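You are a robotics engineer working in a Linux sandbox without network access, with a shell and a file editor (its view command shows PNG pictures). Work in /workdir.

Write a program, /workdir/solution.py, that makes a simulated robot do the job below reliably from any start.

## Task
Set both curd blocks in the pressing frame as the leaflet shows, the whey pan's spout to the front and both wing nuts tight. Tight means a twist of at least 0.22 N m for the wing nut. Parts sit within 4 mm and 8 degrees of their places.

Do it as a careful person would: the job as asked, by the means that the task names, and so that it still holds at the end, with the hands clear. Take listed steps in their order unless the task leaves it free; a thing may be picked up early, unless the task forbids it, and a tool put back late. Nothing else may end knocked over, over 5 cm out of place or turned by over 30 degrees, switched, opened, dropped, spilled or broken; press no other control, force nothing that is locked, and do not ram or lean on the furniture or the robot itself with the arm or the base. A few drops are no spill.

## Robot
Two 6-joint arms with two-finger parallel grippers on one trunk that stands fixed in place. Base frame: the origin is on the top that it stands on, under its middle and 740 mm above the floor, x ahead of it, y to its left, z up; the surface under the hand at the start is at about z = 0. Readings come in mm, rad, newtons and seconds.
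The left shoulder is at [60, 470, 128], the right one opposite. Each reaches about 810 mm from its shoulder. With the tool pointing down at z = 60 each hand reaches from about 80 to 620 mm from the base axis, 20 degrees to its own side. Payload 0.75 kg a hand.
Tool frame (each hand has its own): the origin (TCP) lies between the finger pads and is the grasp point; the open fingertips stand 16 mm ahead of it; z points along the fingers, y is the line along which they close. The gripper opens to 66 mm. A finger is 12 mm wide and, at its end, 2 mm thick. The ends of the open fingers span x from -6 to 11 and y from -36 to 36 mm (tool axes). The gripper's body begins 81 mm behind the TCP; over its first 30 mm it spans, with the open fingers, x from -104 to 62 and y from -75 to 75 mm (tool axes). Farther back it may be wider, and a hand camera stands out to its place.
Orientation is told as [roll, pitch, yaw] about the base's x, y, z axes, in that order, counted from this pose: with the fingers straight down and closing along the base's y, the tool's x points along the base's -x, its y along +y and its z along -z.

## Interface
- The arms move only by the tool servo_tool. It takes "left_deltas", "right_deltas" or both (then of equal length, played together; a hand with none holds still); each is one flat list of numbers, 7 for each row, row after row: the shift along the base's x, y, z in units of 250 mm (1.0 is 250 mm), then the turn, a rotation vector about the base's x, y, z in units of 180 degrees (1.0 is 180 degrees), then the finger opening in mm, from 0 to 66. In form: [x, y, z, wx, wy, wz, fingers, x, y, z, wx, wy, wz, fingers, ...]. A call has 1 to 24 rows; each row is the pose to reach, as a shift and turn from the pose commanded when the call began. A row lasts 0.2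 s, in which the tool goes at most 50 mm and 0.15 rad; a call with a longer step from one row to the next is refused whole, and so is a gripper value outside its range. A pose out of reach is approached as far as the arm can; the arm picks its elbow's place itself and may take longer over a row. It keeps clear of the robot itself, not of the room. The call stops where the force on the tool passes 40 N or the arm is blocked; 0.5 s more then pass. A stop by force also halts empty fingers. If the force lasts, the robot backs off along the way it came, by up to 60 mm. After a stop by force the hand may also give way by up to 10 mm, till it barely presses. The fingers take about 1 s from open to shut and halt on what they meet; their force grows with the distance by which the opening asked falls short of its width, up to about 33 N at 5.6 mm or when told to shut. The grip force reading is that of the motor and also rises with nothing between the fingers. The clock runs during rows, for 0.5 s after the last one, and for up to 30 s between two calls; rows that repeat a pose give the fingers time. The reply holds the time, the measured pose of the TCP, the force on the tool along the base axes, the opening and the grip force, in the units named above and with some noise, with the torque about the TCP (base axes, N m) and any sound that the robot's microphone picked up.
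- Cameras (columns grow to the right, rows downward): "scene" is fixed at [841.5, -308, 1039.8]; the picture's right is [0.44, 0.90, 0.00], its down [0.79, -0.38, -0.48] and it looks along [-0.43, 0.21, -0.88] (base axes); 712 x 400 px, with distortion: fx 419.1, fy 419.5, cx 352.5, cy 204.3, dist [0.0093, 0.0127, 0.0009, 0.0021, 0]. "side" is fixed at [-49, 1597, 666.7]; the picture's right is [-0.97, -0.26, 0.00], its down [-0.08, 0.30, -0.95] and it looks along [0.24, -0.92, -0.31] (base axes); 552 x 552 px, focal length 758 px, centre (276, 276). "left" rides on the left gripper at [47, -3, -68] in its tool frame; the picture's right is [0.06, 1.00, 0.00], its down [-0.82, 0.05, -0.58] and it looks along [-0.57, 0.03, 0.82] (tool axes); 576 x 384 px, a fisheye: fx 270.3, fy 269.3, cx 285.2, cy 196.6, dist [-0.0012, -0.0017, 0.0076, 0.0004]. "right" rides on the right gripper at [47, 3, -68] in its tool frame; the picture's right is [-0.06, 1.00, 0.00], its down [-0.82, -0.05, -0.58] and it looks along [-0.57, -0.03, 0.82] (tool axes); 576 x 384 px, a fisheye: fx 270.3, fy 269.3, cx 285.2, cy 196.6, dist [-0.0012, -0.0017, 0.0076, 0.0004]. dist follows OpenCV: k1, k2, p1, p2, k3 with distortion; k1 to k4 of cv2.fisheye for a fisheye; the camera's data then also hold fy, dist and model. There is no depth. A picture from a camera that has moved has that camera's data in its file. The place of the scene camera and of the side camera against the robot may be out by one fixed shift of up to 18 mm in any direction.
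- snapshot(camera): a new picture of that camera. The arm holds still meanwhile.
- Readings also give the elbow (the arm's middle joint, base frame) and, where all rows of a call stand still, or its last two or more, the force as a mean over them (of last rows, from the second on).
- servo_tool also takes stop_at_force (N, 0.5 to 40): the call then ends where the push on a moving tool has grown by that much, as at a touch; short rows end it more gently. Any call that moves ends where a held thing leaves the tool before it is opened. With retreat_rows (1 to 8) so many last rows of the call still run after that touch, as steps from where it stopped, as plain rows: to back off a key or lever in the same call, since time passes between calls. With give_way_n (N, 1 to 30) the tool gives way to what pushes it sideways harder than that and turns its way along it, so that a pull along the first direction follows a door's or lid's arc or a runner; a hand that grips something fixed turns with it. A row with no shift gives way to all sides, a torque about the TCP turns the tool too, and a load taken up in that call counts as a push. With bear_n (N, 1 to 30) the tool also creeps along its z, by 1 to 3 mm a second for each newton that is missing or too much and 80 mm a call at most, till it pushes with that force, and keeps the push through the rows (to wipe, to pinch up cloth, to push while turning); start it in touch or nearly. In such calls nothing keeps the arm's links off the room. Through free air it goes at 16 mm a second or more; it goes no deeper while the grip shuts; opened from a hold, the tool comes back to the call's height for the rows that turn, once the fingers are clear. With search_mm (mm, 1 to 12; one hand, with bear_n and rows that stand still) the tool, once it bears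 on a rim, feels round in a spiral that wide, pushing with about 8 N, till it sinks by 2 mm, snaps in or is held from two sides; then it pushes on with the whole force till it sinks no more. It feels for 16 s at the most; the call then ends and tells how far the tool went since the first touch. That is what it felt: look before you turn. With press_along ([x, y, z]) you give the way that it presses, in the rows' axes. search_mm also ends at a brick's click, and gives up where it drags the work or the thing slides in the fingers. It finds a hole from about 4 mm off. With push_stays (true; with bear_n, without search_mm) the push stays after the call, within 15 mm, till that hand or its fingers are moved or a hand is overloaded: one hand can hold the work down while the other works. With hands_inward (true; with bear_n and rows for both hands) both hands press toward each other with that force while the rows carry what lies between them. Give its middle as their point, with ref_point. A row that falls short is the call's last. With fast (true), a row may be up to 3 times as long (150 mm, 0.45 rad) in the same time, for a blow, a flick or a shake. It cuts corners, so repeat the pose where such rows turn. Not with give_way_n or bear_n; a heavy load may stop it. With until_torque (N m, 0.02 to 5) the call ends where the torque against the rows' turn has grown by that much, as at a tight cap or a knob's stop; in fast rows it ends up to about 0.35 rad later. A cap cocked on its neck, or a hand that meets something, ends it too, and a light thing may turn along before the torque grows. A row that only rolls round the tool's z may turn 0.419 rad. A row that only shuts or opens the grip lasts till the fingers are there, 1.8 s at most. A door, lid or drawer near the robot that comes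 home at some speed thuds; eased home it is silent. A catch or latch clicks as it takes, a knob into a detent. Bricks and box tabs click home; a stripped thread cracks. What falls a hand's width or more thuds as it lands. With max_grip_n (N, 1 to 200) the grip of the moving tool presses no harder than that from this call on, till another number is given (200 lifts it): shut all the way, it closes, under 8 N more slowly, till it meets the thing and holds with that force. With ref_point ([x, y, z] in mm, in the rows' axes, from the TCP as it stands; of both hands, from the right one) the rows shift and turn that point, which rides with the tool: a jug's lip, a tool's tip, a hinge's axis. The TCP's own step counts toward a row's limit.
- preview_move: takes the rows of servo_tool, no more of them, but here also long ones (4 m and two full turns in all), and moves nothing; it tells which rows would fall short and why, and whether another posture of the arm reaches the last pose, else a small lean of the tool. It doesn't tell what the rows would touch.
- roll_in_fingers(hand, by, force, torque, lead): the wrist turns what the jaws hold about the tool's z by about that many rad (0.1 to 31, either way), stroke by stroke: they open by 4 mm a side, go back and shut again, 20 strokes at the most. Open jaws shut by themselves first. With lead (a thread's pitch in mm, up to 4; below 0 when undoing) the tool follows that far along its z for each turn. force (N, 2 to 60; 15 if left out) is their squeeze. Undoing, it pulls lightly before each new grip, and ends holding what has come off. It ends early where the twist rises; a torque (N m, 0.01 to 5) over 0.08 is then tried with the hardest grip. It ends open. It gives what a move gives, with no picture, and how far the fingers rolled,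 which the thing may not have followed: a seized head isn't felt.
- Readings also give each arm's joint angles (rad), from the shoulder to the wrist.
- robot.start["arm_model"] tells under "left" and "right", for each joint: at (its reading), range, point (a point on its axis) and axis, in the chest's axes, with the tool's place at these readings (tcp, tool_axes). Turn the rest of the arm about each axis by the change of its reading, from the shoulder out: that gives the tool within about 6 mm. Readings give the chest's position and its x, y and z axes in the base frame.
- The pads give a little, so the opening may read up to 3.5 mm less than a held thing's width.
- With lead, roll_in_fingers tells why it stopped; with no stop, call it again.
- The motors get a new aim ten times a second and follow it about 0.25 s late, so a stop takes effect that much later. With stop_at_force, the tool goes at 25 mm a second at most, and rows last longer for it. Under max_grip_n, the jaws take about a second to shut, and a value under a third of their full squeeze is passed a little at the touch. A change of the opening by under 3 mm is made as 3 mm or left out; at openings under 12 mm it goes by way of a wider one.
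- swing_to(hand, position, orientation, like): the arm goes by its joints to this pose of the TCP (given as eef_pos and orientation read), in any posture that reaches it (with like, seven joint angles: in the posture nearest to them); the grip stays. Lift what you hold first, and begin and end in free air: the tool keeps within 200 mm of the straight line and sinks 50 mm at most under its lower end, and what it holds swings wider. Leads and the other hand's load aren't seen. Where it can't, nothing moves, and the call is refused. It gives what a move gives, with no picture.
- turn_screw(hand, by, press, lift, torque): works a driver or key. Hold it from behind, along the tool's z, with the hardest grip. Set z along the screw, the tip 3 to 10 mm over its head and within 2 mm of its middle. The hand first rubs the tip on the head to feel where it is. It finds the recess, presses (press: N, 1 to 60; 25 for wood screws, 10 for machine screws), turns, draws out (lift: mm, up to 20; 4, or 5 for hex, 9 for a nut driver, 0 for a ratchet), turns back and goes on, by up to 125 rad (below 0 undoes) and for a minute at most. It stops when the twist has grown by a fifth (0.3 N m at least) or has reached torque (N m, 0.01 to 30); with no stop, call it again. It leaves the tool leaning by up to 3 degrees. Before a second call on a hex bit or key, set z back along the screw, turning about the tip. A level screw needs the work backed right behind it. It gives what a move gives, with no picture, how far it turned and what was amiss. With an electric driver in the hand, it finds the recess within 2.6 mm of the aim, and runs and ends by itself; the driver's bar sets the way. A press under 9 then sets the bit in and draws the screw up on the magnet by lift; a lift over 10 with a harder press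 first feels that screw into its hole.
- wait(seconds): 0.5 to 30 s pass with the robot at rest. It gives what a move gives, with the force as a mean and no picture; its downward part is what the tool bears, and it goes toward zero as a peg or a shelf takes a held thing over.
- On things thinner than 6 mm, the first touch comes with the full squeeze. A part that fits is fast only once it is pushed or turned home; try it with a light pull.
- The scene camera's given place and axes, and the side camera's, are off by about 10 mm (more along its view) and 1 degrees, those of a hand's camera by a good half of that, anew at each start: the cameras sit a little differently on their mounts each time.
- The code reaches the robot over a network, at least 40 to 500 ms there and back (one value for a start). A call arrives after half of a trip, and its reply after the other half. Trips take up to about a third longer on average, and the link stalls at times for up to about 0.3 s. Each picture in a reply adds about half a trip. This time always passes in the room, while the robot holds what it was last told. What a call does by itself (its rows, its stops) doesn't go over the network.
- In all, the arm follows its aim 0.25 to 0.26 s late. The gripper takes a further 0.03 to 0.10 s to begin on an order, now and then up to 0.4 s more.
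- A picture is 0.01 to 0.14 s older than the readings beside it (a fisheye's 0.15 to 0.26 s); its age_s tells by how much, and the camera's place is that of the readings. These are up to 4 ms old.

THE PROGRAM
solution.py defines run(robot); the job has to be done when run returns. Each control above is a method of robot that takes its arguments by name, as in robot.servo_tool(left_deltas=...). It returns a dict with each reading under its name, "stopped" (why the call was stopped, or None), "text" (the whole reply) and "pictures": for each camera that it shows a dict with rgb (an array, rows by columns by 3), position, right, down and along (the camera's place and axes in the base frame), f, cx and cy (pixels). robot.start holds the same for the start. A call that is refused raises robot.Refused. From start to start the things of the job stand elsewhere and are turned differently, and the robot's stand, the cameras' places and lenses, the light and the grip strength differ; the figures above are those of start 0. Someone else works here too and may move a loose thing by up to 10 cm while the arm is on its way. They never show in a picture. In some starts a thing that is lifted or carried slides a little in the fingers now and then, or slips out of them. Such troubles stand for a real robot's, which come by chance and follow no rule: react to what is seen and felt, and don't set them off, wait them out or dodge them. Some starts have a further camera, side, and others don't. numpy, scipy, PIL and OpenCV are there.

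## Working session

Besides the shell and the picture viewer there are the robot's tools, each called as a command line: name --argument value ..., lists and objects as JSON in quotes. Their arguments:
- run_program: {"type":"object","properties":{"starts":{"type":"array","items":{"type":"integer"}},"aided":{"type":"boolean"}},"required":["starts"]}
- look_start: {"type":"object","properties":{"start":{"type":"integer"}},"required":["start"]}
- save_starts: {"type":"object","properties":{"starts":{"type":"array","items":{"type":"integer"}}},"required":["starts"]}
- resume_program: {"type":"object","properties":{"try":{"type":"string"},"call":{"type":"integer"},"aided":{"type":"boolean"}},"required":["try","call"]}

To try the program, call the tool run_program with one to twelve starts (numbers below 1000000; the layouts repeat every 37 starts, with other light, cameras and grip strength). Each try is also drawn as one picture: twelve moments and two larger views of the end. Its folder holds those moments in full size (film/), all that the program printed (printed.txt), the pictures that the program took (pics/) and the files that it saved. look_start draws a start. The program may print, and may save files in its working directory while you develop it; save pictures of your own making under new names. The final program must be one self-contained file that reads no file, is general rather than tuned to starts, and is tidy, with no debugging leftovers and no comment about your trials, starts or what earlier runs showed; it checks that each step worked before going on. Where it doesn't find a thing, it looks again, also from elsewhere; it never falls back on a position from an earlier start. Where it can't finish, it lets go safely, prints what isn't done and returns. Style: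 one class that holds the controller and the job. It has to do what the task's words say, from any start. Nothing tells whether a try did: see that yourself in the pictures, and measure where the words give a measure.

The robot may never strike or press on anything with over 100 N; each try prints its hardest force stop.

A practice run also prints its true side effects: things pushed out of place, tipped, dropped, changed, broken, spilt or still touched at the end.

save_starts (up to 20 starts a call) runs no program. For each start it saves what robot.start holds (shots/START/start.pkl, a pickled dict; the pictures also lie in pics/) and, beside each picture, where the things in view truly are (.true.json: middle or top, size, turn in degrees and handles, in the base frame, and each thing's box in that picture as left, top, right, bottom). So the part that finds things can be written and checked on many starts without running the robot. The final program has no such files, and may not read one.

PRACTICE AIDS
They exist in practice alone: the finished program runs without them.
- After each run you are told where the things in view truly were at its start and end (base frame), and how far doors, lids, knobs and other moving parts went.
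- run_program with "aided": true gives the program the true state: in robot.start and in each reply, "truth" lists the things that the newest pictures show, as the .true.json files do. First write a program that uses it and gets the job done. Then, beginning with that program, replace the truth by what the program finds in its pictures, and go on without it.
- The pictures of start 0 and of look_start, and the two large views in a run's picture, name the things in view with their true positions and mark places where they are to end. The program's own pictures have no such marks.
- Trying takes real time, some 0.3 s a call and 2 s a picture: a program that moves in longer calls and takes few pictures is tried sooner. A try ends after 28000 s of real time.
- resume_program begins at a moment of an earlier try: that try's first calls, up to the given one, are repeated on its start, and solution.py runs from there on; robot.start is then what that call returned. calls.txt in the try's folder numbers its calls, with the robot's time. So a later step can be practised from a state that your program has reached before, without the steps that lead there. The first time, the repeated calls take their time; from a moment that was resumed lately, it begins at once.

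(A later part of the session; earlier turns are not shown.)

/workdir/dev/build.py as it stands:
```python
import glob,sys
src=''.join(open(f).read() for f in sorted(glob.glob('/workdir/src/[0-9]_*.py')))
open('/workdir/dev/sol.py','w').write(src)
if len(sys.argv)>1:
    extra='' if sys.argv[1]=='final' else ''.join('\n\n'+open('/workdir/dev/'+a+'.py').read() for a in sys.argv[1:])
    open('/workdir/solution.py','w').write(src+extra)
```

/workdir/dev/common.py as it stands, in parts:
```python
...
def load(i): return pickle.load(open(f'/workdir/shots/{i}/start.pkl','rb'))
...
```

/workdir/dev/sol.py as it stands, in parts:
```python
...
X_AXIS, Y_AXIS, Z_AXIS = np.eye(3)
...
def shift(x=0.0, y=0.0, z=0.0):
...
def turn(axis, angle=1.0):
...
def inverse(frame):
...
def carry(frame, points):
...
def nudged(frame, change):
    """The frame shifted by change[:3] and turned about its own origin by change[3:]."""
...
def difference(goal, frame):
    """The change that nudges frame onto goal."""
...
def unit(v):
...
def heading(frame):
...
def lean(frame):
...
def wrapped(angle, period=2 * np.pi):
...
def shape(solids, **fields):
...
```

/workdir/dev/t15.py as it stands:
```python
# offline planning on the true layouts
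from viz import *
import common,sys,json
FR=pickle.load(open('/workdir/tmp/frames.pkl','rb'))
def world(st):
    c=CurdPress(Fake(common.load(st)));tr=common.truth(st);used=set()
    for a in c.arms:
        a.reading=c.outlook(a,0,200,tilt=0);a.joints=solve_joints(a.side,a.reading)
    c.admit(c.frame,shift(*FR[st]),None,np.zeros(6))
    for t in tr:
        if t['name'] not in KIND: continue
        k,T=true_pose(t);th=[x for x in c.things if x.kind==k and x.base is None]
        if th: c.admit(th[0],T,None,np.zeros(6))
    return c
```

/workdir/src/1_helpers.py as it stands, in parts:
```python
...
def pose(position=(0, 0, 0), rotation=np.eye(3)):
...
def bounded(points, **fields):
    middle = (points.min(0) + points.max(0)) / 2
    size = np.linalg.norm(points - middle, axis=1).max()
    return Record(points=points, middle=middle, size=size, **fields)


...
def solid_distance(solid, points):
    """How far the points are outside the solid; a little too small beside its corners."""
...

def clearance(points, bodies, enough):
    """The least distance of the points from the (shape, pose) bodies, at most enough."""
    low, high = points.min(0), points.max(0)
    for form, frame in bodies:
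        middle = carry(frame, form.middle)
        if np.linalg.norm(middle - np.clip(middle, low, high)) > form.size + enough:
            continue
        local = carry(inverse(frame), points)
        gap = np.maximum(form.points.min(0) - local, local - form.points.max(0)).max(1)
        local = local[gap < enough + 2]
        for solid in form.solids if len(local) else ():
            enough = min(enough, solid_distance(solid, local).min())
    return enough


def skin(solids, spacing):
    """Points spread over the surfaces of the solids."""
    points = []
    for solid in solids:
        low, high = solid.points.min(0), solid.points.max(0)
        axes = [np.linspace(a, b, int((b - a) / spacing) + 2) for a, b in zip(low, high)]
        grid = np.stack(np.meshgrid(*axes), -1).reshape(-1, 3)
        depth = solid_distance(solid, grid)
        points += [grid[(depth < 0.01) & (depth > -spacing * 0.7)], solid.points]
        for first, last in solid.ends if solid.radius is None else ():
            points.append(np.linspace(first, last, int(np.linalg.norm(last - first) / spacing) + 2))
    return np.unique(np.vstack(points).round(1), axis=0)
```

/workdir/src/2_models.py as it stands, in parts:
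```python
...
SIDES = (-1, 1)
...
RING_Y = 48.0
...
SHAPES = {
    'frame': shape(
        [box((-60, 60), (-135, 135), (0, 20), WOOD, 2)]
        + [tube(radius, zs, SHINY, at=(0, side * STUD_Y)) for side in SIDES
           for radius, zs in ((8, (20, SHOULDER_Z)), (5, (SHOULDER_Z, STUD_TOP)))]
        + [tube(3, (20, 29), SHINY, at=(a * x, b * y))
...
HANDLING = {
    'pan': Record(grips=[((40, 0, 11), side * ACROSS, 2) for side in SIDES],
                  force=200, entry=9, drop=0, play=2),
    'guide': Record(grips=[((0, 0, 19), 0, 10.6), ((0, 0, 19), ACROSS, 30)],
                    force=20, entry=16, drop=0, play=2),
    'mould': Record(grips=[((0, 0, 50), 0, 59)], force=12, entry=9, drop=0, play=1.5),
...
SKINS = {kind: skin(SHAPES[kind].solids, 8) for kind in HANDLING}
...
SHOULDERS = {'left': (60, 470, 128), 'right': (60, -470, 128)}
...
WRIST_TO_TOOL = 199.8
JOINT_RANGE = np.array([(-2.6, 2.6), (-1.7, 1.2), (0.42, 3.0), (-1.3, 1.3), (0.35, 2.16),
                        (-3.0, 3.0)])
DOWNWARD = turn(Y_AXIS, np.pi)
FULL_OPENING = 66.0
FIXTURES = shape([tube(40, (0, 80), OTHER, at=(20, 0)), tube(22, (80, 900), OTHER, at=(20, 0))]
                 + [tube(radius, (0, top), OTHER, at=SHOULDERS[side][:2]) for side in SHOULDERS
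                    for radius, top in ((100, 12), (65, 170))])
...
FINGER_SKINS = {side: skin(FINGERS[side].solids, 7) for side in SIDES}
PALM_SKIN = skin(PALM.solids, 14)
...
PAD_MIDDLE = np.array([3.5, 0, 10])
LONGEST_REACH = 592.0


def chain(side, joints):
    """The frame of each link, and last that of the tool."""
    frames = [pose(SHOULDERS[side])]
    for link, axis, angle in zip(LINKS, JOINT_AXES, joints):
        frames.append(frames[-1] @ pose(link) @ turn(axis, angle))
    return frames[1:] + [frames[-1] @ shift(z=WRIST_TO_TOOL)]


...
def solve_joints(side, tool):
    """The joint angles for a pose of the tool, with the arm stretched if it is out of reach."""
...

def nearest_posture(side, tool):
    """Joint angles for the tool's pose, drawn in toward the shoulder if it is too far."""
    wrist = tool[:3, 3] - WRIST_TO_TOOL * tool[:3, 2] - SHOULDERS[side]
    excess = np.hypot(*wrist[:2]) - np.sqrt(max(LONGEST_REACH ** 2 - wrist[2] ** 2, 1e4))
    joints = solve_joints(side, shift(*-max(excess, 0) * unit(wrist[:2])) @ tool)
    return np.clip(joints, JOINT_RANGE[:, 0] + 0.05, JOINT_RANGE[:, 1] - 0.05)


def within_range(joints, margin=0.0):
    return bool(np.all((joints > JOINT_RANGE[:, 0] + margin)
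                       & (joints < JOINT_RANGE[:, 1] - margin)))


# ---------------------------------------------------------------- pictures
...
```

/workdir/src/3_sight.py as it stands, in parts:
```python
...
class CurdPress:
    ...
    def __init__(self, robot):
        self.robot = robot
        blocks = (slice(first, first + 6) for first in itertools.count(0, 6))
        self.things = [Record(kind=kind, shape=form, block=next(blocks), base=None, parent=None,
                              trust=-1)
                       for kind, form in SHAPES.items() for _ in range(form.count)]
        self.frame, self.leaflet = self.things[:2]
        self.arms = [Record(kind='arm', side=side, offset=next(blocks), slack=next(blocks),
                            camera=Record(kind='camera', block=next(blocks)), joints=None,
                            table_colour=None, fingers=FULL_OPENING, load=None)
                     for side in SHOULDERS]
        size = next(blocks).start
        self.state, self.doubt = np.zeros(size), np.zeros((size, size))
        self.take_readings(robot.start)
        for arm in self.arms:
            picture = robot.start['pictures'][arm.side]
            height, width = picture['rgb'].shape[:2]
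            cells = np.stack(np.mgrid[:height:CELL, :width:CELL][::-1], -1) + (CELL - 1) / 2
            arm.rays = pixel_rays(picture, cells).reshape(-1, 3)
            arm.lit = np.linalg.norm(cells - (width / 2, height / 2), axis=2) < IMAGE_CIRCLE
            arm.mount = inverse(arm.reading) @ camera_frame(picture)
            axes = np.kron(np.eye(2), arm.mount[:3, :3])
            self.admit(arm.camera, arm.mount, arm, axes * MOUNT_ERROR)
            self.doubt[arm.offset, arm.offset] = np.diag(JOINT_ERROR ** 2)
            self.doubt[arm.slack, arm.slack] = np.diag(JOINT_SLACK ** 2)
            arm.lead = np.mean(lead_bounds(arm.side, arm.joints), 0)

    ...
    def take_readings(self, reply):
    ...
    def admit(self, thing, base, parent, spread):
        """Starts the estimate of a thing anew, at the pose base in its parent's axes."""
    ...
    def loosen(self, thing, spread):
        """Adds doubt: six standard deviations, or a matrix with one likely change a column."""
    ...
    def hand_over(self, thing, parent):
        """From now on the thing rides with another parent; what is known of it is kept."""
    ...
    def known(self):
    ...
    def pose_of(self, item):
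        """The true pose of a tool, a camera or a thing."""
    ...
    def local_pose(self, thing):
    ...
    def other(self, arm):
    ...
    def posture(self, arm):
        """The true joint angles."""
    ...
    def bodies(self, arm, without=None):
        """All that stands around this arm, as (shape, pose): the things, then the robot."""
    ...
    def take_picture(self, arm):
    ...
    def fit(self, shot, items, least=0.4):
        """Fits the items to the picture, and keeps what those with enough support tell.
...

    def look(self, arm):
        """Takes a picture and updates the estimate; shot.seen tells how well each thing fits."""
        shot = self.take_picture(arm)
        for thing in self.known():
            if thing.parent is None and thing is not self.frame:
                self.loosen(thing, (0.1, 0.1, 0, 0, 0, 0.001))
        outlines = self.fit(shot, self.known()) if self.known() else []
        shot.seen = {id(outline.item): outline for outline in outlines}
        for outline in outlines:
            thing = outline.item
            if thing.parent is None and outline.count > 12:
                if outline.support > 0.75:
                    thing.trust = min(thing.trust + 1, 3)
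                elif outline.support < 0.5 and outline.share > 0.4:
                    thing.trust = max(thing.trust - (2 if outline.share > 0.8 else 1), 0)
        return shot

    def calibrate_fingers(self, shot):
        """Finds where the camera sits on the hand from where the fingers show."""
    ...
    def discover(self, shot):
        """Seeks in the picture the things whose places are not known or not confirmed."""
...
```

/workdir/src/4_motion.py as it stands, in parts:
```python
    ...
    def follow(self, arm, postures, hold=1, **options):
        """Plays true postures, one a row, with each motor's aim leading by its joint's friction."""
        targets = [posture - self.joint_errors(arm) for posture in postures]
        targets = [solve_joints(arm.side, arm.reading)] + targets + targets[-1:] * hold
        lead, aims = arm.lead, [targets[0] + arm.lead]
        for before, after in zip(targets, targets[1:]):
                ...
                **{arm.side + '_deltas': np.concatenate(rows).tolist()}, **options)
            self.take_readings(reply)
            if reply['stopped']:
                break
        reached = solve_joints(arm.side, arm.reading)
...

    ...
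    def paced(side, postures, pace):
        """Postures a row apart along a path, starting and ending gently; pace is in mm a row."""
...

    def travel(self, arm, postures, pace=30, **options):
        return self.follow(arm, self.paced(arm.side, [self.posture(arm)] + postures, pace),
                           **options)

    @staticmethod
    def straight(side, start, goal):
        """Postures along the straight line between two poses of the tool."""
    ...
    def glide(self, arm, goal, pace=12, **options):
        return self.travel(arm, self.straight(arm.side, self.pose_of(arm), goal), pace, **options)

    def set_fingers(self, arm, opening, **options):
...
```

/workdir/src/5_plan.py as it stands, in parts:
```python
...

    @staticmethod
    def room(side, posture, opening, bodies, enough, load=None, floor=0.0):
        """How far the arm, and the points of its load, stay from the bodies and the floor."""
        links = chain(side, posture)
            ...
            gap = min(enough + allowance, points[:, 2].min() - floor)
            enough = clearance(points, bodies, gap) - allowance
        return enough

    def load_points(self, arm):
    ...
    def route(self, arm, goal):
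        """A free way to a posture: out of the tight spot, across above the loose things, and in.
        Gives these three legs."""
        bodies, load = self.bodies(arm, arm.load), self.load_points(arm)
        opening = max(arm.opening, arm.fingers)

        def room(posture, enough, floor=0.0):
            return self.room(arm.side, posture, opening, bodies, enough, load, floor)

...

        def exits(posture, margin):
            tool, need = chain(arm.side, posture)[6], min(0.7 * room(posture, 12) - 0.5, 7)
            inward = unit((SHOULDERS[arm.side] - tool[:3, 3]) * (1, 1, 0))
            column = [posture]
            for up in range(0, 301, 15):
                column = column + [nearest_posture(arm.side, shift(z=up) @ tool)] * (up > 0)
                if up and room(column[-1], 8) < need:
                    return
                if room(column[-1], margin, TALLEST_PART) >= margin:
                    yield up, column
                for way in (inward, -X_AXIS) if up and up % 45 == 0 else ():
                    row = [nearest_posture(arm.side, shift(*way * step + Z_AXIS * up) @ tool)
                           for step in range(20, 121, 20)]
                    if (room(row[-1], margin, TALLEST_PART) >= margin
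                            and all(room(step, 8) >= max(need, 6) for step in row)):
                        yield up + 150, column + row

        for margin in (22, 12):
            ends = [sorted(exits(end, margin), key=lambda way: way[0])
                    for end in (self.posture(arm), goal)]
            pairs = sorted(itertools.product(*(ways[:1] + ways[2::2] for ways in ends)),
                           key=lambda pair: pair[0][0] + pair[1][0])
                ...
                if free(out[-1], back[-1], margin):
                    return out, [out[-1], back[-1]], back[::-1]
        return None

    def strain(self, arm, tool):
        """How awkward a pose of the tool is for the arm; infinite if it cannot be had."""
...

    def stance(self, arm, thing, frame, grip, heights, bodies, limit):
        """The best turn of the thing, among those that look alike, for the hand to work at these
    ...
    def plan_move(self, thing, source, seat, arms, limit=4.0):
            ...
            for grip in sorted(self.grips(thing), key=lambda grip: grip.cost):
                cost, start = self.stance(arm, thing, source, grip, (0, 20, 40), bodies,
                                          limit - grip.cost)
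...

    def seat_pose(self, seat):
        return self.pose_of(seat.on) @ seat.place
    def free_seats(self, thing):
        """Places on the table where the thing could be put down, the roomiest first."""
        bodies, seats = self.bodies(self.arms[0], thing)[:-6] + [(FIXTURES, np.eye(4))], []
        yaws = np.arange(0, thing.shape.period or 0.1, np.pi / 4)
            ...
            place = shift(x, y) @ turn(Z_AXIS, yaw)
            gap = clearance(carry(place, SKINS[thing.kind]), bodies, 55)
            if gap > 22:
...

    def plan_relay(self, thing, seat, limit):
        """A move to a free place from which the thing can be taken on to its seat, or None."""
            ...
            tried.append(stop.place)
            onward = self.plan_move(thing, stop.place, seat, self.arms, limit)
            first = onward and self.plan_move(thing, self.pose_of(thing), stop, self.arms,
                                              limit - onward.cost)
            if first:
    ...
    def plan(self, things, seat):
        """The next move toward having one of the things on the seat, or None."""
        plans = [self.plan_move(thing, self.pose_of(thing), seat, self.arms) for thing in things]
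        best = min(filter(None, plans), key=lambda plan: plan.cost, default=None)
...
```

```bash
cd /workdir; python - <<'E'
p='src/4_motion.py';s=open(p).read()
s=s.replace('''            self.take_readings(reply)
            if reply['stopped']:
''','''            self.take_readings(reply)
            if reply['stopped']:
''')
s=s.replace('''    def travel(self, arm, postures, pace=30, **options):
        return self.follow(arm, self.paced(arm.side, [self.posture(arm)] + postures, pace),
                           **options)
''','''    def travel(self, arm, *legs, **options):
        """Moves along legs of (postures, pace), slowing down between them."""
        rows = [self.posture(arm)]
        for postures, pace in legs:
            if len(postures):
                rows += list(self.paced(arm.side, [rows[-1], *postures], pace))
        return self.follow(arm, rows[1:], **options) if rows[1:] else None
''')
s=s.replace("return self.travel(arm, self.straight(arm.side, self.pose_of(arm), goal), pace, **options)","return self.travel(arm, (self.straight(arm.side, self.pose_of(arm), goal), pace), **options)")
open(p,'w').write(s)

p='src/3_sight.py';s=open(p).read()
a=s.index("    def look(self, arm):");b=s.index("        shot.seen = {id(outline.item)")
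s=s[:a]+'''    def sway(self, thing):
        """The ways in which a thing may have moved, one a column: by 1 mm, or tipping by as much.
        A thing that is held tips most easily about the fingers' pads."""
        frame = self.local_pose(thing)
        axes, pivot = frame[:3, :3].T * 0.025, carry(frame, thing.shape.middle)
        if thing.parent is not None and thing.parent.kind == 'arm':
            across = np.cross(Y_AXIS, frame[:3, 2])
            axes, pivot = [0.02 * Y_AXIS, 0.008 * across, 0.015 * frame[:3, 2]], PAD_MIDDLE
        spins = [np.r_[np.cross(axis, frame[:3, 3] - pivot), axis]
                 for axis in axes[:3 if thing.shape.period else 2]]
        return np.c_[np.eye(6)[:, :3], np.transpose(spins)]

    def fit_wary(self, shot, thing):
        """Fits all things, allowing that this one has been jolted if that fits it better."""
        prior, tries = (self.state.copy(), self.doubt.copy()), []
        for jolt, handicap in ((0, 0), (4, 0.08)):
            self.state, self.doubt = prior[0].copy(), prior[1].copy()
            self.loosen(thing, jolt * self.sway(thing))
            outlines = self.fit(shot, self.known())
            support = sum(outline.support for outline in outlines if outline.item is thing)
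            tries.append((support - handicap, outlines, self.state, self.doubt))
            if support > 0.92:
                break
        _, outlines, self.state, self.doubt = max(tries, key=lambda entry: entry[0])
        return outlines

    def look(self, arm, watched=None):
        """Takes a picture and updates the estimate; shot.seen tells how well each thing fits."""
        shot = self.take_picture(arm)
        for thing in self.known():
            if thing.kind in HANDLING:
                self.loosen(thing, (0.1, 0.1, 0, 0, 0, 0.001 * bool(thing.shape.period)))
        if watched:
            outlines = self.fit_wary(shot, watched)
        else:
            outlines = self.fit(shot, self.known()) if self.known() else []
'''+s[b:]
open(p,'w').write(s)
p='src/5_plan.py';s=open(p).read()
s=s.replace("(0, 20, 40), bodies","(0, 15, APPROACH), bodies")
s=s.replace("return out, [out[-1], back[-1]], back[::-1]","return out[1:], back[-1:], back[-2::-1]")
open(p,'w').write(s)
E
cat > src/6_skills.py <<'E'
    # ------------------------------------------------------------ taking and putting

    def legs_to(self, arm, posture):
        legs = self.route(arm, posture)
        if legs is None:
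            raise RuntimeError(f'the {arm.side} arm finds no free way')
        return list(zip(legs, (12, 36, 14)))

    def go(self, arm, tool, **options):
        return self.travel(arm, *self.legs_to(arm, nearest_posture(arm.side, tool)), **options)

    def park(self, arm):
        rest = self.outlook(arm, 0, 200, tilt=0)
        if np.linalg.norm(difference(rest, self.pose_of(arm))[:3]) > 40:
            self.go(arm, rest)

    def settle(self, arm, goal, sideways, upright, tries=5, watched=None, pace=8):
        """Brings the tool to the pose that goal() gives, looking before each correction if a
        thing is watched. Tells whether it has come within these bounds."""
        for attempt in range(tries + 1):
            if watched:
                self.look(arm, watched)
            error = difference(goal(), self.pose_of(arm))
            spin, reach = error[3:], np.zeros((1, 3))
            if arm.load:
                base = SKINS[arm.load.kind] * (1, 1, 0)
                reach = carry(self.pose_of(arm.load), base) - self.pose_of(arm)[:3, 3]
            miss = error[:3] + np.cross(spin, reach)
            if (np.hypot(miss[:, 0], miss[:, 1]).max() < sideways and abs(miss[:, 2].mean()) < upright
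                    and np.linalg.norm(spin) < 0.03):
                return True
            if attempt == tries or self.glide(arm, goal(), pace, hold=2):
                return False

    def holds(self, arm, grip):
        return -5 < arm.opening - grip.width < 3

    def take(self, plan):
        """Picks the thing up; False if it is not as planned or the grip misses it."""
        arm, thing, grip = plan.arm, plan.thing, plan.grip
        self.park(self.other(arm))
        thing.base = thing.base @ turn(Z_AXIS, plan.start)
        expected = self.pose_of(thing)

        def goal(height):
            return shift(z=height) @ self.pose_of(thing) @ grip.tool

        def as_planned(shot):
            moved = difference(self.pose_of(thing), expected)
            return (self.support(shot, thing) > 0.55 and np.linalg.norm(moved[:3]) < 14
                    and np.linalg.norm(moved[3:]) < 0.25)

        planned = nearest_posture(arm.side, goal(APPROACH))
        out, across, (down, pace) = self.legs_to(arm, planned)
        self.travel(arm, out, across, hold=2)
        if thing.parent is None:
            self.loosen(thing, (3, 3, 0, 0, 0, 0.05 * bool(thing.shape.period)))
        shot = self.look(arm)
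        self.discover(shot)
        if not as_planned(shot):
            return False
        arm.fingers = grip.opening
        down = np.reshape(down, (-1, 6)) + nearest_posture(arm.side, goal(APPROACH)) - planned
        self.travel(arm, (down, pace), hold=2)
        if not as_planned(self.look(arm)):
            return False
        self.settle(arm, lambda: goal(APPROACH), 1.5, 6, tries=2)
        self.glide(arm, goal(2), 8)
        self.settle(arm, lambda: goal(0), 1.2, 1.3, tries=4)
        self.set_fingers(arm, 0, max_grip_n=HANDLING[thing.kind].force)
        if not self.holds(arm, grip):
            self.set_fingers(arm, grip.opening)
            return False
        self.hand_over(thing, arm)
        arm.load = thing
        self.loosen(thing, self.sway(thing))
        self.glide(arm, shift(z=APPROACH) @ self.pose_of(arm), 8, hold=2)
        self.look(arm, thing)
        return True

    def off_seat(self, thing, seat):
        """How far the thing is from its seat: sideways, upward and tipped."""
        frame = inverse(self.seat_pose(seat)) @ self.pose_of(thing)
        return np.hypot(frame[0, 3], frame[1, 3]), frame[2, 3], lean(frame)

    def put(self, plan):
        """Carries the held thing to its seat, lowers it into it and lets go."""
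        arm, thing, seat = plan.arm, plan.thing, plan.seat

        def goal(height):
            return (shift(z=height) @ self.seat_pose(seat) @ turn(Z_AXIS, plan.end)
                    @ inverse(self.local_pose(thing)))

        planned = nearest_posture(arm.side, goal(seat.entry + 15))
        out, across, (down, pace) = self.legs_to(arm, planned)
        self.travel(arm, out, across, hold=2)
        self.loosen(thing, 0.5 * self.sway(thing))
        self.look(arm, thing)
        down = np.reshape(down, (-1, 6)) + nearest_posture(arm.side, goal(seat.entry + 15)) - planned
        self.travel(arm, (down, pace), hold=2)
        self.look(arm, thing)
        for _ in range(4):
            self.glide(arm, goal(seat.entry + 5), 8, hold=2)
            self.settle(arm, lambda: goal(seat.entry + 4), 0.4 * seat.play, 2.5, 7, thing)
            inside = max(seat.entry - 7, seat.drop)
            self.glide(arm, goal(inside), 4)
            self.settle(arm, lambda: goal(inside), 9, 2, tries=1)
            self.look(arm, thing)
            if self.off_seat(thing, seat)[1] < inside + 3.5:
                break
        else:
            return False
        self.settle(arm, lambda: goal(seat.drop), 9, 1.2, tries=4, pace=6)
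        self.release(plan)
        return True

    def release(self, plan):
        """Lets go over the seat, draws back and looks where the thing has come to rest."""
        arm, thing, seat = plan.arm, plan.thing, plan.seat
        self.set_fingers(arm, plan.grip.opening)
        arm.load, parent = None, seat.on and self.frame
        rest = inverse(self.pose_of(parent)) @ self.pose_of(thing)
        level = (inverse(self.pose_of(parent)) @ self.seat_pose(seat))[2, 3]
        yaw = wrapped(heading(rest), thing.shape.period) if thing.shape.period else 0
        self.admit(thing, shift(*rest[:2, 3], level) @ turn(Z_AXIS, yaw), parent,
                   (1.5, 1.5, 0.3, 0.003, 0.003, 0.02 * bool(thing.shape.period)))
        self.glide(arm, chain(arm.side, nearest_posture(
            arm.side, shift(z=APPROACH + 10) @ self.pose_of(arm)))[6], 8, hold=2)
        return self.look(arm, thing)

E
cat > src/8_job.py <<'E'
    # ------------------------------------------------------------ the job

    def missing(self):
        return [thing for thing in self.things if thing.trust < 1]

    def look_around(self, arm, azimuth, radius, roll):
        arm.fingers = FULL_OPENING
        tool = self.outlook(arm, azimuth, radius, roll=roll)
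        self.travel(arm, ([solve_joints(arm.side, tool)], 36), hold=2)
        if not arm.calibrated:
            arm.calibrated = self.calibrate_fingers(self.take_picture(arm))
        self.discover(self.look(arm))

    def survey(self):
        """Calibrates the hands and finds all things."""
        for arm in self.arms:
            self.travel(arm, ([solve_joints(arm.side, self.outlook(arm, 0, 200, tilt=0))], 36))
        for first_round, outlooks in ((True, OUTLOOKS[:5]), (False, OUTLOOKS[5:])):
            for arm in self.arms[::-1]:
                for outlook in outlooks:
                    if first_round or self.missing():
                        self.look_around(arm, *outlook)
                self.park(arm)
        if self.missing():
            raise RuntimeError('not found: ' + ', '.join(thing.kind for thing in self.missing()))
        self.frame.base = self.frame.base @ turn(Z_AXIS, np.pi * round(heading(self.frame.base) / np.pi))

    def install(self, kind, on, place):
        """Gets a part of this kind into its seat, a place in the axes of the thing it rests on."""
        handling = HANDLING[kind]
        seat = Record(on=on, place=place, entry=handling.entry, drop=handling.drop,
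                      play=handling.play)
        for _ in range(6):
            loose = [thing for thing in self.things
                     if thing.kind == kind and not any(thing is done for done in self.installed)]
            plan = self.plan(loose, seat)
            if plan is None:
                raise RuntimeError(f'the {kind} cannot be reached')
            if self.take(plan):
                if not self.put(plan):
                    raise RuntimeError(f'the {kind} does not go into its seat')
                if plan.seat is seat:
                    self.installed.append(plan.thing)
                    return plan.thing
        raise RuntimeError(f'the {kind} is not in its place')

    def assemble(self):
        pan = self.install('pan', self.frame, shift(z=20))
        guide = self.install('guide', pan, shift(z=2))
        moulds = [self.install('mould', guide, shift(y=y)) for y in (RING_Y, -RING_Y)]
        for mould in moulds:
            self.install('curd', mould, shift(z=3))
        followers = [self.install('follower', mould, shift(z=49)) for mould in moulds]
        springs = [self.install('spring', follower, shift(z=12)) for follower in followers]
        for spring in springs:
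            self.install('pad', spring, shift(z=31.5))

    def run(self):
        try:
            self.survey()
            self.assemble()
        except (RuntimeError, self.robot.Refused) as trouble:
            print('Not done:', trouble)


OUTLOOKS = ((0.45, 330, 0), (-0.2, 300, 0), (0.5, 170, 0), (1.3, 280, 0), (0.9, 360, 0),
            (1.9, 170, 0), (0.65, 400, 0.6), (0.1, 400, -0.5), (-0.6, 190, 0), (1.1, 170, -0.5))
ROW_UNITS = np.array([250, 250, 250, np.pi, np.pi, np.pi])
TALLEST_PART = 68.0
RELAY_COST = 1.5
APPROACH = 30.0
E
python - <<'E'
p='/workdir/src/3_sight.py';s=open(p).read()
s=s.replace("fingers=FULL_OPENING, load=None)","fingers=FULL_OPENING, load=None, calibrated=False)")
s=s.replace("        self.frame, self.leaflet = self.things[:2]\n","        self.frame, self.leaflet = self.things[:2]\n        self.installed = []\n")
open(p,'w').write(s)
E
cat >> dev/t15.py <<'E'
FR.update({1:(370,-40),2:(370,-40),3:(370,60),6:(370,-40),7:(370,-40),8:(370,60),9:(270,-90),10:(370,-40),0:(370,-40)})
def setarm(a,q): a.reading=chain(a.side,q)[6];a.joints=q
def sim(st):
    c=world(st);out=[]
    if c.leaflet.base is None: c.admit(c.leaflet,shift(686,-40),None,np.zeros(6))
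    def take(p):
        o=c.other(p.arm);setarm(o,solve_joints(o.side,c.outlook(o,0,200,tilt=0)))
        t=p.thing;t.base=t.base@turn(Z_AXIS,p.start);q=nearest_posture(p.arm.side,shift(z=30)@c.pose_of(t)@p.grip.tool)
        p.ok=c.route(p.arm,q) is not None;setarm(p.arm,q);p.arm.opening=p.arm.fingers=p.grip.width
        c.admit(t,inverse(p.grip.tool),p.arm,np.zeros(6));p.arm.load=t;return True
    def put(p):
        T=c.seat_pose(p.seat)@turn(Z_AXIS,p.end);q=nearest_posture(p.arm.side,shift(z=p.seat.entry+15)@T@p.grip.tool)
        ok=c.route(p.arm,q) is not None;setarm(p.arm,nearest_posture(p.arm.side,shift(z=40+p.seat.drop)@T@p.grip.tool));p.arm.load=None;p.arm.opening=p.arm.fingers=p.grip.opening
        c.admit(p.thing,c.seat_pose(p.seat),None,np.zeros(6))
        out.append('%s%s%s%d:%.1f%s'%('~'*(p.seat.on is None),p.thing.kind[:2],p.arm.side[0].upper(),round(np.degrees(np.pi-lean(p.grip.tool))),p.cost,'' if ok and p.ok else '!%d%d'%(p.ok,ok)));return True
    c.take,c.put=take,put;t0=time.time()
    try:
        for t in c.things:
            if t.base is None: raise RuntimeError('no truth '+t.kind)
        c.assemble();c.install('bar',c.frame,shift(z=137))
    except RuntimeError as e: out.append(str(e))
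    print(st,tuple(map(int,FR[st])),'%.0fs'%(time.time()-t0),' '.join(out),flush=True)
if __name__=='__main__':
    for st in map(int,sys.argv[1:]): sim(st)
E
cd dev; export OPENBLAS_NUM_THREADS=1; python build.py; python t15.py 0 1 3 9
```

```text
0 (370, -40) 24s paL16:2.4!10 guL24:1.0!10 moR8:0.3 moR8:0.1 cuR16:1.9 cuR0:1.2 foR16:1.0 foR24:1.2 spR16:0.4 spR0:0.0 paL16:0.5 paL32:1.3 baL32:1.1
1 (370, -40) 23s paL16:2.3!10 guL24:1.0!10 moR8:0.3 moR8:0.1 cuR16:1.8 cuR0:1.2 foR16:0.8 foR24:1.1 spR16:0.3 spR0:0.0 paL8:0.6 paL32:1.3 baL24:1.3
3 (370, 60) 59s paL8:1.4 guL0:0.0 moR32:1.0 moR32:1.2 cuR32:2.7 cuR8:2.1 foL0:0.5 foR8:1.2 spL8:0.7 spR16:0.7 paL0:0.1 paL8:0.5 baL8:0.3
9 (270, -90) 19s paR16:1.9 guL24:1.4!10 moR8:0.1 moR8:0.2 cuR0:1.2 cuR0:1.2 foR0:0.5 foR0:0.5 spR0:0.0 spR0:0.0 paL16:0.4 paL32:1.3 baL24:1.1
```

```bash
cd /workdir; python - <<'E'
p='src/5_plan.py';s=open(p).read()
a=s.index("        def exits(posture, margin):");b=s.index("        for margin in (22, 12):")
s=s[:a]+'''        def exits(posture, margin):
            tool, need = chain(arm.side, posture)[6], min(0.7 * room(posture, 12) - 0.5, 7)
            inward = unit((SHOULDERS[arm.side] - tool[:3, 3]) * (1, 1, 0))

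            def climb(steps, start, length):
                for up in range(0, 301, 15):
                    steps = steps + [nearest_posture(arm.side, shift(z=up) @ start)] * (up > 0)
                    if up and room(steps[-1], 8) < need:
                        return
                    if room(steps[-1], margin, TALLEST_PART) >= margin:
                        yield length + up, steps
                    for way in (inward, -X_AXIS) if not length and up in (15, 60) else ():
                        row = [nearest_posture(arm.side, shift(*way * step + Z_AXIS * up) @ tool)
                               for step in range(20, 121, 20)]
                        if all(room(step, 8) >= max(need, 6) for step in row):
                            aside = climb(steps + row, chain(arm.side, row[-1])[6], up + 150)
                            yield from itertools.islice(aside, 0, 9, 4)

            return climb([posture], tool, 0)

'''+s[b:]
open(p,'w').write(s)
E
cd dev; export OPENBLAS_NUM_THREADS=1; python build.py; python -m cProfile -s tottime t15.py 0 9 | head -30
```

```text
0 (370, -40) 25s paL16:2.4!10 guL24:1.0 moR8:0.3 moR8:0.1 cuR16:1.9 cuR0:1.2 foR16:1.0 foR24:1.2 spR16:0.4 spR0:0.0 paL16:0.5 paL32:1.3 baL32:1.1
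9 (270, -90) 19s paR16:1.9 guL24:1.4!10 moR8:0.1 moR8:0.2 cuR0:1.2 cuR0:1.2 foR0:0.5 foR0:0.5 spR0:0.0 spR0:0.0 paL16:0.4 paL32:1.3 baL24:1.1
         39034750 function calls (38772078 primitive calls) in 44.416 seconds

   Ordered by: internal time

   ncalls  tottime  percall  cumtime  percall filename:lineno(function)
  1288339    9.670    0.000    9.670    0.000 {method 'reduce' of 'numpy.ufunc' objects}
    80050    5.842    0.000   33.813    0.000 sol.py:209(clearance)
  1863338    4.612    0.000    4.612    0.000 sol.py:39(carry)
   469707    4.489    0.000    4.836    0.000 sol.py:200(solid_distance)
  1637334    2.599    0.000    4.578    0.000 _linalg.py:2623(norm)
   415875    1.910    0.000    1.910    0.000 {Rodrigues}
  1810602    1.592    0.000    1.592    0.000 _methods.py:98(_clip)
    87223    1.545    0.000    3.881    0.000 sol.py:359(solve_joints)
  1810602    1.209    0.000    4.260    0.000 fromnumeric.py:2241(clip)
   886872    1.049    0.000    1.439    0.000 _twodim_base_impl.py:176(eye)
   882929    0.924    0.000    2.357    0.000 sol.py:21(pose)
  1629114    0.879    0.000    0.879    0.000 {method 'dot' of 'numpy.ndarray' objects}
  1811184    0.649    0.000    3.052    0.000 fromnumeric.py:51(_wrapfunc)
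   415875    0.567    0.000    3.633    0.000 sol.py:31(turn)
    26578    0.480    0.000    2.477    0.000 sol.py:345(chain)
  1636130    0.459    0.000    1.772    0.000 {method 'clip' of 'numpy.ndarray' objects}
   155181    0.357    0.000    0.795    0.000 sol.py:35(inverse)
    25886    0.350    0.000   35.539    0.001 sol.py:1017(room)
  1629113    0.342    0.000    0.342    0.000 {method 'ravel' of 'numpy.ndarray' objects}
  1630277    0.295    0.000    0.431    0.000 _linalg.py:187(isComplexType)
  3268884    0.278    0.000    0.278    0.000 {built-in method builtins.issubclass}
     3014    0.276    0.000   15.687    0.005 sol.py:1097(stance)
   782644    0.266    0.000    3.232    0.000 {method 'min' of 'numpy.ndarray' objects}
```

```bash
cd /workdir; python - <<'E'
p='src/1_helpers.py';s=open(p).read()
s=s.replace('''    middle = (points.min(0) + points.max(0)) / 2
    size = np.linalg.norm(points - middle, axis=1).max()
    return Record(points=points, middle=middle, size=size, **fields)
''','''    middle, half = (points.max(0) + points.min(0)) / 2, (points.max(0) - points.min(0)) / 2
    size = np.linalg.norm(points - middle, axis=1).max()
    return Record(points=points, middle=middle, half=half, size=size, **fields)
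''')
a=s.index("def clearance(");b=s.index("def skin(")
s=s[:a]+'''def obstacles(bodies):
    """The solids of the (shape, pose) bodies, each with the box that holds it."""
    parts = [(solid, frame) for form, frame in bodies for solid in form.solids]
    corners = [carry(frame, solid.points) for solid, frame in parts]
    return Record(parts=[(solid, inverse(frame)) for solid, frame in parts],
                  low=np.array([points.min(0) for points in corners]) - 2,
                  high=np.array([points.max(0) for points in corners]) + 2)


def clearance(points, around, enough):
    """The least distance of the points from the obstacles around, at most enough."""
    planes = np.ascontiguousarray(points.T)
    gaps = np.maximum(around.low - planes.max(1), planes.min(1) - around.high).max(1)
    for index in np.argsort(gaps):
        if gaps[index] >= enough:
            break
        low, high = around.low[index, :, None], around.high[index, :, None]
        near = np.maximum(low - planes, planes - high).max(0) < enough
        if near.any():
            solid, view = around.parts[index]
            enough = min(enough, solid_distance(solid, carry(view, points[near])).min())
    return enough


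'''+s[b:]
s=s.replace("Record(points=points, middle=middle, half=half, size=size, **fields)","Record(points=points, middle=middle, size=size, **fields)").replace("middle, half = (points.max(0) + points.min(0)) / 2, (points.max(0) - points.min(0)) / 2","middle = (points.min(0) + points.max(0)) / 2")
open(p,'w').write(s)
p='src/5_plan.py';s=open(p).read()
s=s.replace("def room(side, posture, opening, bodies, enough, load=None, floor=0.0):","def room(side, posture, opening, around, enough, load=None, floor=0.0):")
s=s.replace("stay from the bodies and the floor","stay from the obstacles and the floor")
s=s.replace("clearance(points, bodies, gap)","clearance(points, around, gap)")
s=s.replace("bodies, load = self.bodies(arm, arm.load), self.load_points(arm)","around, load = obstacles(self.bodies(arm, arm.load)), self.load_points(arm)")
s=s.replace("return self.room(arm.side, posture, opening, bodies, enough, load, floor)","return self.room(arm.side, posture, opening, around, enough, load, floor)")
a=s.index("    def stance(");b=s.index("    def seat_pose(")
s=s[:a]+'''    def stance(self, arm, thing, frame, grip, heights, around, limit):
        """The best turn of the thing, among those that look alike, for the hand to work at these
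        heights over its pose. Gives its cost and that turn, or None if it exceeds the limit."""
        options = []
        for angle in np.arange(0, 2 * np.pi - 0.01, thing.shape.period or np.pi / 12):
            tool = frame @ turn(Z_AXIS, angle) @ grip.tool
            options.append((self.strain(arm, shift(z=heights[-1]) @ tool), angle, tool))
        best = limit, None
        for cost, angle, tool in sorted(options, key=lambda option: option[0]):
            if cost >= best[0]:
                break
            gap = 14
            for height in heights:
                posture = solve_joints(arm.side, shift(z=height) @ tool)
                gap = self.room(arm.side, posture, grip.opening, around, gap, floor=-11)
                if gap < 1.5 or cost + 0.012 * (14 - gap) ** 2 >= best[0]:
                    break
            else:
                best = cost + 0.012 * (14 - gap) ** 2, angle
        return best

    def surroundings(self, thing):
        return obstacles([(other.shape, self.pose_of(other)) for other in self.known()
                          if other is not thing] + [(FIXTURES, np.eye(4))])

    def plan_move(self, thing, source, seat, limit=4.5):
        """The cheapest arm and grip that take the thing from a pose to a seat, or None."""
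        best, target, around = None, self.seat_pose(seat), self.surroundings(thing)
        for grip, arm in itertools.product(GRIPS[thing.kind], self.arms):
            cost, start = self.stance(arm, thing, source, grip, (0, 15, APPROACH), around,
                                      limit - grip.cost)
            if start is not None:
                more, end = self.stance(arm, thing, target, grip, (seat.drop, seat.entry + 15),
                                        around, limit - grip.cost - cost)
                if end is not None:
                    limit = grip.cost + cost + more
                    best = Record(thing=thing, arm=arm, grip=grip, start=start, end=end,
                                  seat=seat, cost=limit)
        return best

'''+s[b:]
a=s.index("    @staticmethod\n    def grips(");b=s.index("    def stance(")
s=s[:a]+s[b:]
s=s.replace("bodies, seats = self.bodies(self.arms[0], thing)[:-6] + [(FIXTURES, np.eye(4))], []","around, seats = self.surroundings(thing), []")
s=s.replace("SKINS[thing.kind]), bodies, 55)","SKINS[thing.kind]), around, 55)")
s=s.replace("seat, self.arms, limit)","seat, limit)").replace('''self.plan_move(thing, self.pose_of(thing), stop, self.arms,
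                                              limit - onward.cost)''','''self.plan_move(thing, self.pose_of(thing), stop, limit - onward.cost)''').replace("seat, self.arms) for thing","seat) for thing")
open(p,'w').write(s)
p='src/2_models.py';s=open(p).read()
s=s.replace('''def chain(side, joints):''','''def ways_to_hold(kind):
    """Poses of the tool in the part's axes, leaning about the line along which it closes."""
    grips, own = [], obstacles([(SHAPES[kind], np.eye(4))])
    for number, (point, angle, width) in enumerate(HANDLING[kind].grips):
        opening = min(width + 15, FULL_OPENING)
        hand = np.vstack([PALM_SKIN] + [FINGER_SKINS[s] + (0, s * opening / 2, 0) for s in SIDES])
        for tilt in np.radians(np.arange(-48, 49, 8)):
            tool = (shift(*point) @ turn(Z_AXIS, angle) @ turn(Y_AXIS, tilt) @ DOWNWARD
                    @ shift(*-PAD_MIDDLE))
            if clearance(carry(tool, hand), own, 2) > 1.5:
                grips.append(Record(tool=tool, width=width, opening=opening,
                                    cost=0.6 * abs(tilt) + 1.2 * tilt ** 2 + 0.1 * number))
    return sorted(grips, key=lambda grip: grip.cost)


GRIPS = {kind: ways_to_hold(kind) for kind in HANDLING}


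def chain(side, joints):''')
open(p,'w').write(s)
E
cd dev; export OPENBLAS_NUM_THREADS=1; python build.py; python t15.py 0 9; cat > t16.py <<'E'
from t15 import *
print({k:len(v) for k,v in GRIPS.items()})
c=world(0);pan=c.things[2];h=HANDLING['pan'];seat=Record(on=c.frame,place=shift(z=20),entry=9,drop=0,play=2)
p=c.plan([pan],seat);T=c.seat_pose(seat)@turn(Z_AXIS,p.end)@p.grip.tool;ar=c.surroundings(pan);load=carry(inverse(p.grip.tool),SKINS['pan'])
for up in range(24,300,15):
    q=nearest_posture('left',shift(z=up)@T);print(up,q,chain('left',q)[6][:3,3],c.room('left',q,2,ar,30,load),c.room('left',q,2,ar,30))
E
python t16.py
```

```text
0 (370, -40) 4s paL16:2.3!10 guL24:1.0 moR8:0.3 moR8:0.1 cuR16:1.8 cuR0:1.2 foR16:1.0 foR24:1.2 spR16:0.3 spR0:0.0 paL16:0.5 paL32:1.3 baL32:1.1
9 (270, -90) 3s paR16:1.9 guL24:1.4!10 moR8:0.1 moR8:0.2 cuR0:1.2 cuR0:1.2 foR0:0.5 foR0:0.5 spR0:0.0 spR0:0.0 paL16:0.4 paL32:1.3 baL24:1.1
{'pan': 18, 'guide': 26, 'mould': 13, 'curd': 13, 'follower': 13, 'spring': 13, 'pad': 13, 'bar': 12, 'nut': 13}
24 [-0.916  0.918  0.67  -0.174  1.333  0.677] [410.    -40.608  65.577] 10.999999999999929 15.161009158580676
39 [-0.916  0.916  0.624 -0.172  1.38   0.669] [409.751 -40.284  80.577] 10.678011926397467 16.228009508764814
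54 [-0.916  0.89   0.624 -0.171  1.406  0.664] [407.321 -37.121  95.577] 7.742705366749256 14.051320222992636
69 [-0.916  0.863  0.624 -0.17   1.432  0.66 ] [404.631 -33.62  110.577] 4.25570815421726 11.575658050381527
84 [-0.916  0.837  0.624 -0.17   1.459  0.655] [401.676 -29.774 125.577] 0.1825193774131364 9.920462080721723
99 [-0.916  0.81   0.624 -0.169  1.485  0.651] [398.448 -25.573 140.577] -2.5414036576478765 15.571051513235034
114 [-0.916  0.783  0.624 -0.169  1.512  0.646] [394.94  -21.007 155.577] -4.191931013175061 30
129 [-0.916  0.755  0.624 -0.169  1.539  0.642] [391.142 -16.064 170.577] -0.18639597925504958 30
144 [-0.916  0.727  0.624 -0.169  1.566  0.637] [387.046 -10.732 185.577] -3.000000000000057 30
159 [-0.916  0.699  0.624 -0.169  1.594  0.632] [382.638  -4.996 200.577] 12.0 30
174 [-0.916  0.671  0.624 -0.169  1.622  0.627] [377.907   1.162 215.577] 27.000000000000057 30
189 [-0.916  0.642  0.624 -0.169  1.651  0.623] [372.838   7.76  230.577] 30 30
204 [-0.916  0.612  0.624 -0.17   1.68   0.618] [367.413  14.82  245.577] 30 30
219 [-0.916  0.582  0.624 -0.17   1.709  0.612] [361.614  22.368 260.577] 30 30
234 [-0.916  0.552  0.624 -0.171  1.739  0.607] [355.419  30.431 275.577] 30 30
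249 [-0.916  0.52   0.624 -0.172  1.77   0.602] [348.802  39.043 290.577] 30 30
264 [-0.916  0.488  0.624 -0.173  1.802  0.596] [341.734  48.242 305.577] 30 30
279 [-0.916  0.455  0.624 -0.175  1.834  0.59 ] [334.179  58.075 320.577] 30 30
294 [-0.916  0.422  0.624 -0.177  1.867  0.584] [326.097  68.595 335.577] 30 30
```

```bash
cd /workdir; python - <<'E'
p='src/2_models.py';s=open(p).read()
a=s.index("def nearest_posture(");b=s.index("def within_range(")
s=s[:a]+'''def nearest_posture(side, tool):
    """Joint angles for a pose of the tool, which leans outward if the arm cannot have it so."""
    for _ in range(6):
        joints = solve_joints(side, tool)
        wrist = tool[:3, 3] - WRIST_TO_TOOL * tool[:3, 2] - SHOULDERS[side]
        angle = max((np.linalg.norm(wrist) - LONGEST_REACH) / WRIST_TO_TOOL, joints[4] - 2.08)
        if angle < 0.001:
            break
        tool = nudged(tool, np.r_[0, 0, 0, unit(np.cross(tool[:3, 2], wrist)) * min(angle, 0.3)])
    return np.clip(joints, JOINT_RANGE[:, 0] + 0.05, JOINT_RANGE[:, 1] - 0.05)


'''+s[b:]
s=s.replace("LONGEST_REACH = 592.0","LONGEST_REACH = 596.0")
open(p,'w').write(s)
E
cd dev; export OPENBLAS_NUM_THREADS=1; python build.py; python t15.py $(seq 0 36)
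```

```text
0 (370, -40) 4s paL16:2.3 guL24:1.0 moR8:0.3 moR8:0.1 cuR16:1.8 cuR0:1.2 foR16:1.0 foR24:1.2 spR16:0.3 spR0:0.0 paL16:0.5 paL32:1.3 baL32:1.1
1 (370, -40) 4s paL16:2.3 guL24:1.0 moR16:0.3 moR8:0.1 cuR16:1.8 cuR0:1.2 foR16:0.8 foR24:1.1 spR16:0.3 spR0:0.0 paL16:0.5 paL32:1.3 baL24:1.3
2 (370, -40) 4s paL16:2.3 guL16:1.1 moR16:0.3 moR8:0.1 cuR16:1.8 cuR0:1.2 foR16:0.7 foR0:0.5 spR16:0.4 spR0:0.1 paL16:0.4 paR0:0.5 baL32:1.1
3 (370, 60) 10s paL8:1.4 guL0:0.0 moR32:1.0 moR32:1.2 cuR32:2.7 cuR8:2.1 foL0:0.5 foR8:1.2 spL8:0.7 spR16:0.7 paL0:0.1 paL8:0.5 baL8:0.3
4 (360, 52) 4s paL8:1.4 guL0:0.1 moR32:1.1 moR32:1.5 ~cuR0:0.0 cuL0:1.2 cuR8:1.8 foL0:0.5 foR8:1.0 spL0:0.0 spR8:0.6 paL0:0.1 paL8:0.5 baL8:0.2
5 (348, 40) 10s paL8:1.4 guL0:0.1 moR24:0.7 moR0:0.5 cuR32:2.6 cuR8:1.5 foR24:1.2 the follower cannot be reached
6 (370, -40) 4s paL16:2.4 guR8:0.5 moR16:0.3 moR8:0.1 cuR16:1.8 cuR0:1.2 foR16:0.7 foR0:0.5 spR16:0.3 spR24:0.7 paL16:0.4 paR16:0.4 baL32:1.1
7 (370, -40) 4s paL16:2.3 guL24:1.0 moR8:0.3 moR8:0.1 cuR16:1.8 cuR0:1.2 foR16:0.7 foR0:0.5 spR16:0.4 spR0:0.0 paL16:0.5 paL32:1.3 baL24:2.6
8 (370, 60) 8s paL8:1.3 guL0:0.0 moL24:0.7 moR32:1.2 ~cuR0:0.0 cuL0:1.2 cuR8:2.1 foL16:0.9 the follower cannot be reached
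9 (270, -90) 3s paR16:1.9 guL24:1.4 moR8:0.1 moR8:0.2 cuR0:1.2 cuR0:1.2 foR0:0.5 foR0:0.5 spR0:0.0 spR0:0.0 paL16:0.4 paL32:1.3 baL24:1.1
10 (370, -40) 4s paL16:2.3 guL24:1.1 moR16:0.3 moR0:0.2 cuR16:1.8 cuR0:1.2 foR16:0.7 foR16:1.0 spR16:0.4 spR8:0.4 paL16:0.5 paL32:1.3 baL24:1.3
11 (324, 22) 7s paL8:1.4 guL0:0.1 moR16:0.5 moL16:0.3 cuR24:2.2 cuR0:1.3 foR24:0.9 foR0:0.5 spR24:0.7 spR0:0.2 paL0:0.1 paR16:0.5 baL8:0.3
12 (390, -42) 4s ~paL0:0.2 paR8:1.6 guL24:1.3 moR16:0.3 moR8:0.1 cuR16:1.9 cuR0:1.2 foR16:0.7 foR24:1.3 spR16:0.5 spR0:0.0 paL16:0.4 paR8:0.4 baL32:1.5
13 (352, -72) 7s ~paL0:0.0 paR8:1.4 guL32:1.6 moR8:0.1 moR8:0.1 cuR8:1.5 cuR0:1.4 foR8:0.6 foR16:2.8 spR8:0.2 spR0:0.0 paL16:0.6 paL40:1.5 baL32:1.5
14 (346, -38) 1s the pan cannot be reached
15 (370, 96) 7s ~paL24:1.3 paL8:1.3 guL0:0.0 moR40:1.5 ~moR0:0.0 moL8:0.1 ~cuR0:0.0 cuL0:1.2 ~cuR0:0.0 cuL0:1.4 foL0:0.5 foR32:2.0 spL0:0.1 spR16:1.4 paL0:0.1 paL8:0.3 baL0:0.1
16 (372, -64) 4s ~paL0:0.5 paR8:1.4 guL32:1.6 moR8:0.1 moR8:0.1 cuR8:1.6 cuR0:1.2 foR8:0.9 foR8:1.8 spR16:0.3 spR0:0.1 paR16:0.4 paL40:1.5 baL32:1.6
17 (390, 100) 12s paL8:1.4 ~guR16:0.9 guL0:0.0 moR40:1.8 ~moR0:0.0 moL8:0.1 ~cuR0:0.0 cuL0:1.2 ~cuR0:0.0 cuL8:1.5 foL0:0.5 foR40:2.0 spL40:1.7 spR40:2.1 paL0:0.4 the pad cannot be reached
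18 (314, -12) 3s paL8:1.4 guL0:0.1 moR8:0.2 moR0:0.2 cuR16:1.8 cuR0:1.2 foL0:0.5 foL24:0.9 spR16:0.3 spR8:0.3 paL0:0.1 paL16:0.8 baL16:0.5
19 (372, 28) 8s paL8:1.4 guL0:0.1 moR24:0.6 moR32:1.2 cuR32:2.6 cuR8:1.6 foL0:0.5 foR8:0.8 spR32:0.9 spR8:0.3 paL0:0.1 paL16:0.7 baL16:0.5
20 (370, 54) 8s paL8:1.3 guL0:0.0 moL24:0.7 moR0:1.1 cuR32:2.6 cuR8:2.0 foR32:1.5 foR8:1.1 spL24:0.9 spR16:0.6 paL0:0.1 paL16:1.0 baL8:0.3
21 (312, -74) 3s paL16:2.1 guL24:1.4 moR8:0.1 moR8:0.1 cuR0:1.2 cuR0:1.2 foR0:0.5 foR0:0.5 spR0:0.1 spR0:0.0 paL16:0.5 paL32:1.4 baR16:0.5
22 (348, -50) 4s paL16:2.2 guL24:1.0 moR8:0.1 moR16:0.6 cuR8:1.6 cuR0:1.2 foR8:0.6 foR0:0.5 spR16:0.3 spR0:0.1 paL16:0.4 paL32:1.3 baL24:1.2
23 (358, -64) 3s ~paL0:0.1 paR8:1.4 guL24:1.4 moR8:0.1 moR8:0.3 cuR8:1.5 cuR0:1.2 foR8:0.6 foR0:0.5 spR8:0.2 spR0:0.0 paL16:0.5 paR32:1.4 baL32:1.4
24 (380, -28) 4s paL16:2.3 guL24:0.9 moR16:0.3 moR0:0.2 cuR16:2.0 cuR0:1.2 foR16:0.8 foR0:0.5 spR24:0.5 spR0:0.0 paL8:0.5 paL32:1.2 ~baL8:2.0 baR16:0.5
25 (198, 22) 12s paL8:1.3 guL0:0.1 moR8:0.1 moL8:0.1 cuR8:1.8 cuR0:1.2 foR16:0.8 foR0:0.5 spR16:0.3 spR0:0.0 paL0:0.1 the pad cannot be reached
26 (338, -52) 3s paL16:2.1 guL24:1.0 moR8:0.1 moR8:0.1 cuR8:1.5 cuR0:1.2 foR8:0.6 foR0:0.5 spR8:0.2 spR0:0.0 paL8:0.4 paL32:1.2 baL24:1.1
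27 (368, -36) 4s paL16:2.2 guL16:1.0 moR16:0.3 moR16:0.6 cuR16:1.8 cuR0:1.2 foR16:0.7 foR0:0.5 spR16:0.3 spR0:0.0 paL16:0.4 paL32:1.2 baL24:1.2
28 (324, 36) 7s paL8:1.3 guL0:0.1 moR24:0.5 moR0:0.2 cuR24:2.3 cuR8:1.5 foR24:1.1 foR0:0.7 spR24:0.9 spR8:0.2 paL0:0.2 paR8:0.4 baL8:0.2
29 (316, -14) 3s paL8:1.3 guL0:0.2 moR8:0.2 moR8:0.1 cuR16:1.8 cuR0:1.3 foR16:0.7 foR0:0.5 spR16:0.3 spR0:0.0 paL0:0.1 paL24:0.9 baL16:0.5
30 (390, 56) 10s paL8:2.0 guL0:0.0 moR32:0.9 moR32:1.5 cuL32:2.7 cuR8:2.5 foL0:0.5 foL16:0.7 spR40:1.4 spR16:0.9 paL0:0.1 paL16:0.5 baL16:0.5
31 (380, -92) 1s the pan cannot be reached
32 (390, -28) 7s paL16:2.4 guL16:1.1 moR16:0.3 moR8:0.5 cuR16:2.1 cuR0:1.2 foR16:0.9 foR0:0.5 spL8:0.5 spR0:0.1 paL16:0.5 paL32:1.2 baL32:1.3
33 (382, 54) 6s paL8:1.4 guL0:0.1 moR32:0.8 moR32:1.2 ~cuR0:0.0 cuL0:1.2 cuR8:2.2 foL8:0.7 foR8:1.3 spR40:1.4 spR16:0.7 paL0:0.1 paL16:0.5 baL8:0.5
34 (352, -106) 4s ~paL0:0.1 paR8:1.4 ~guL0:0.0 guR0:0.1 moR8:0.1 moR8:0.1 cuR0:1.2 cuR0:1.2 foR0:0.5 foR0:0.6 spR0:0.0 spR0:0.0 paL24:1.0 paL48:2.0 baL40:1.9
35 (352, -30) 3s paL16:1.9 guL16:0.7 moR8:0.3 moR8:0.1 cuR16:1.8 cuR0:1.2 foR16:0.7 foR8:1.0 spR16:0.3 spR0:0.1 paL8:0.3 paL32:1.2 baL24:0.9
36 (390, -82) 1s the pan cannot be reached
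```

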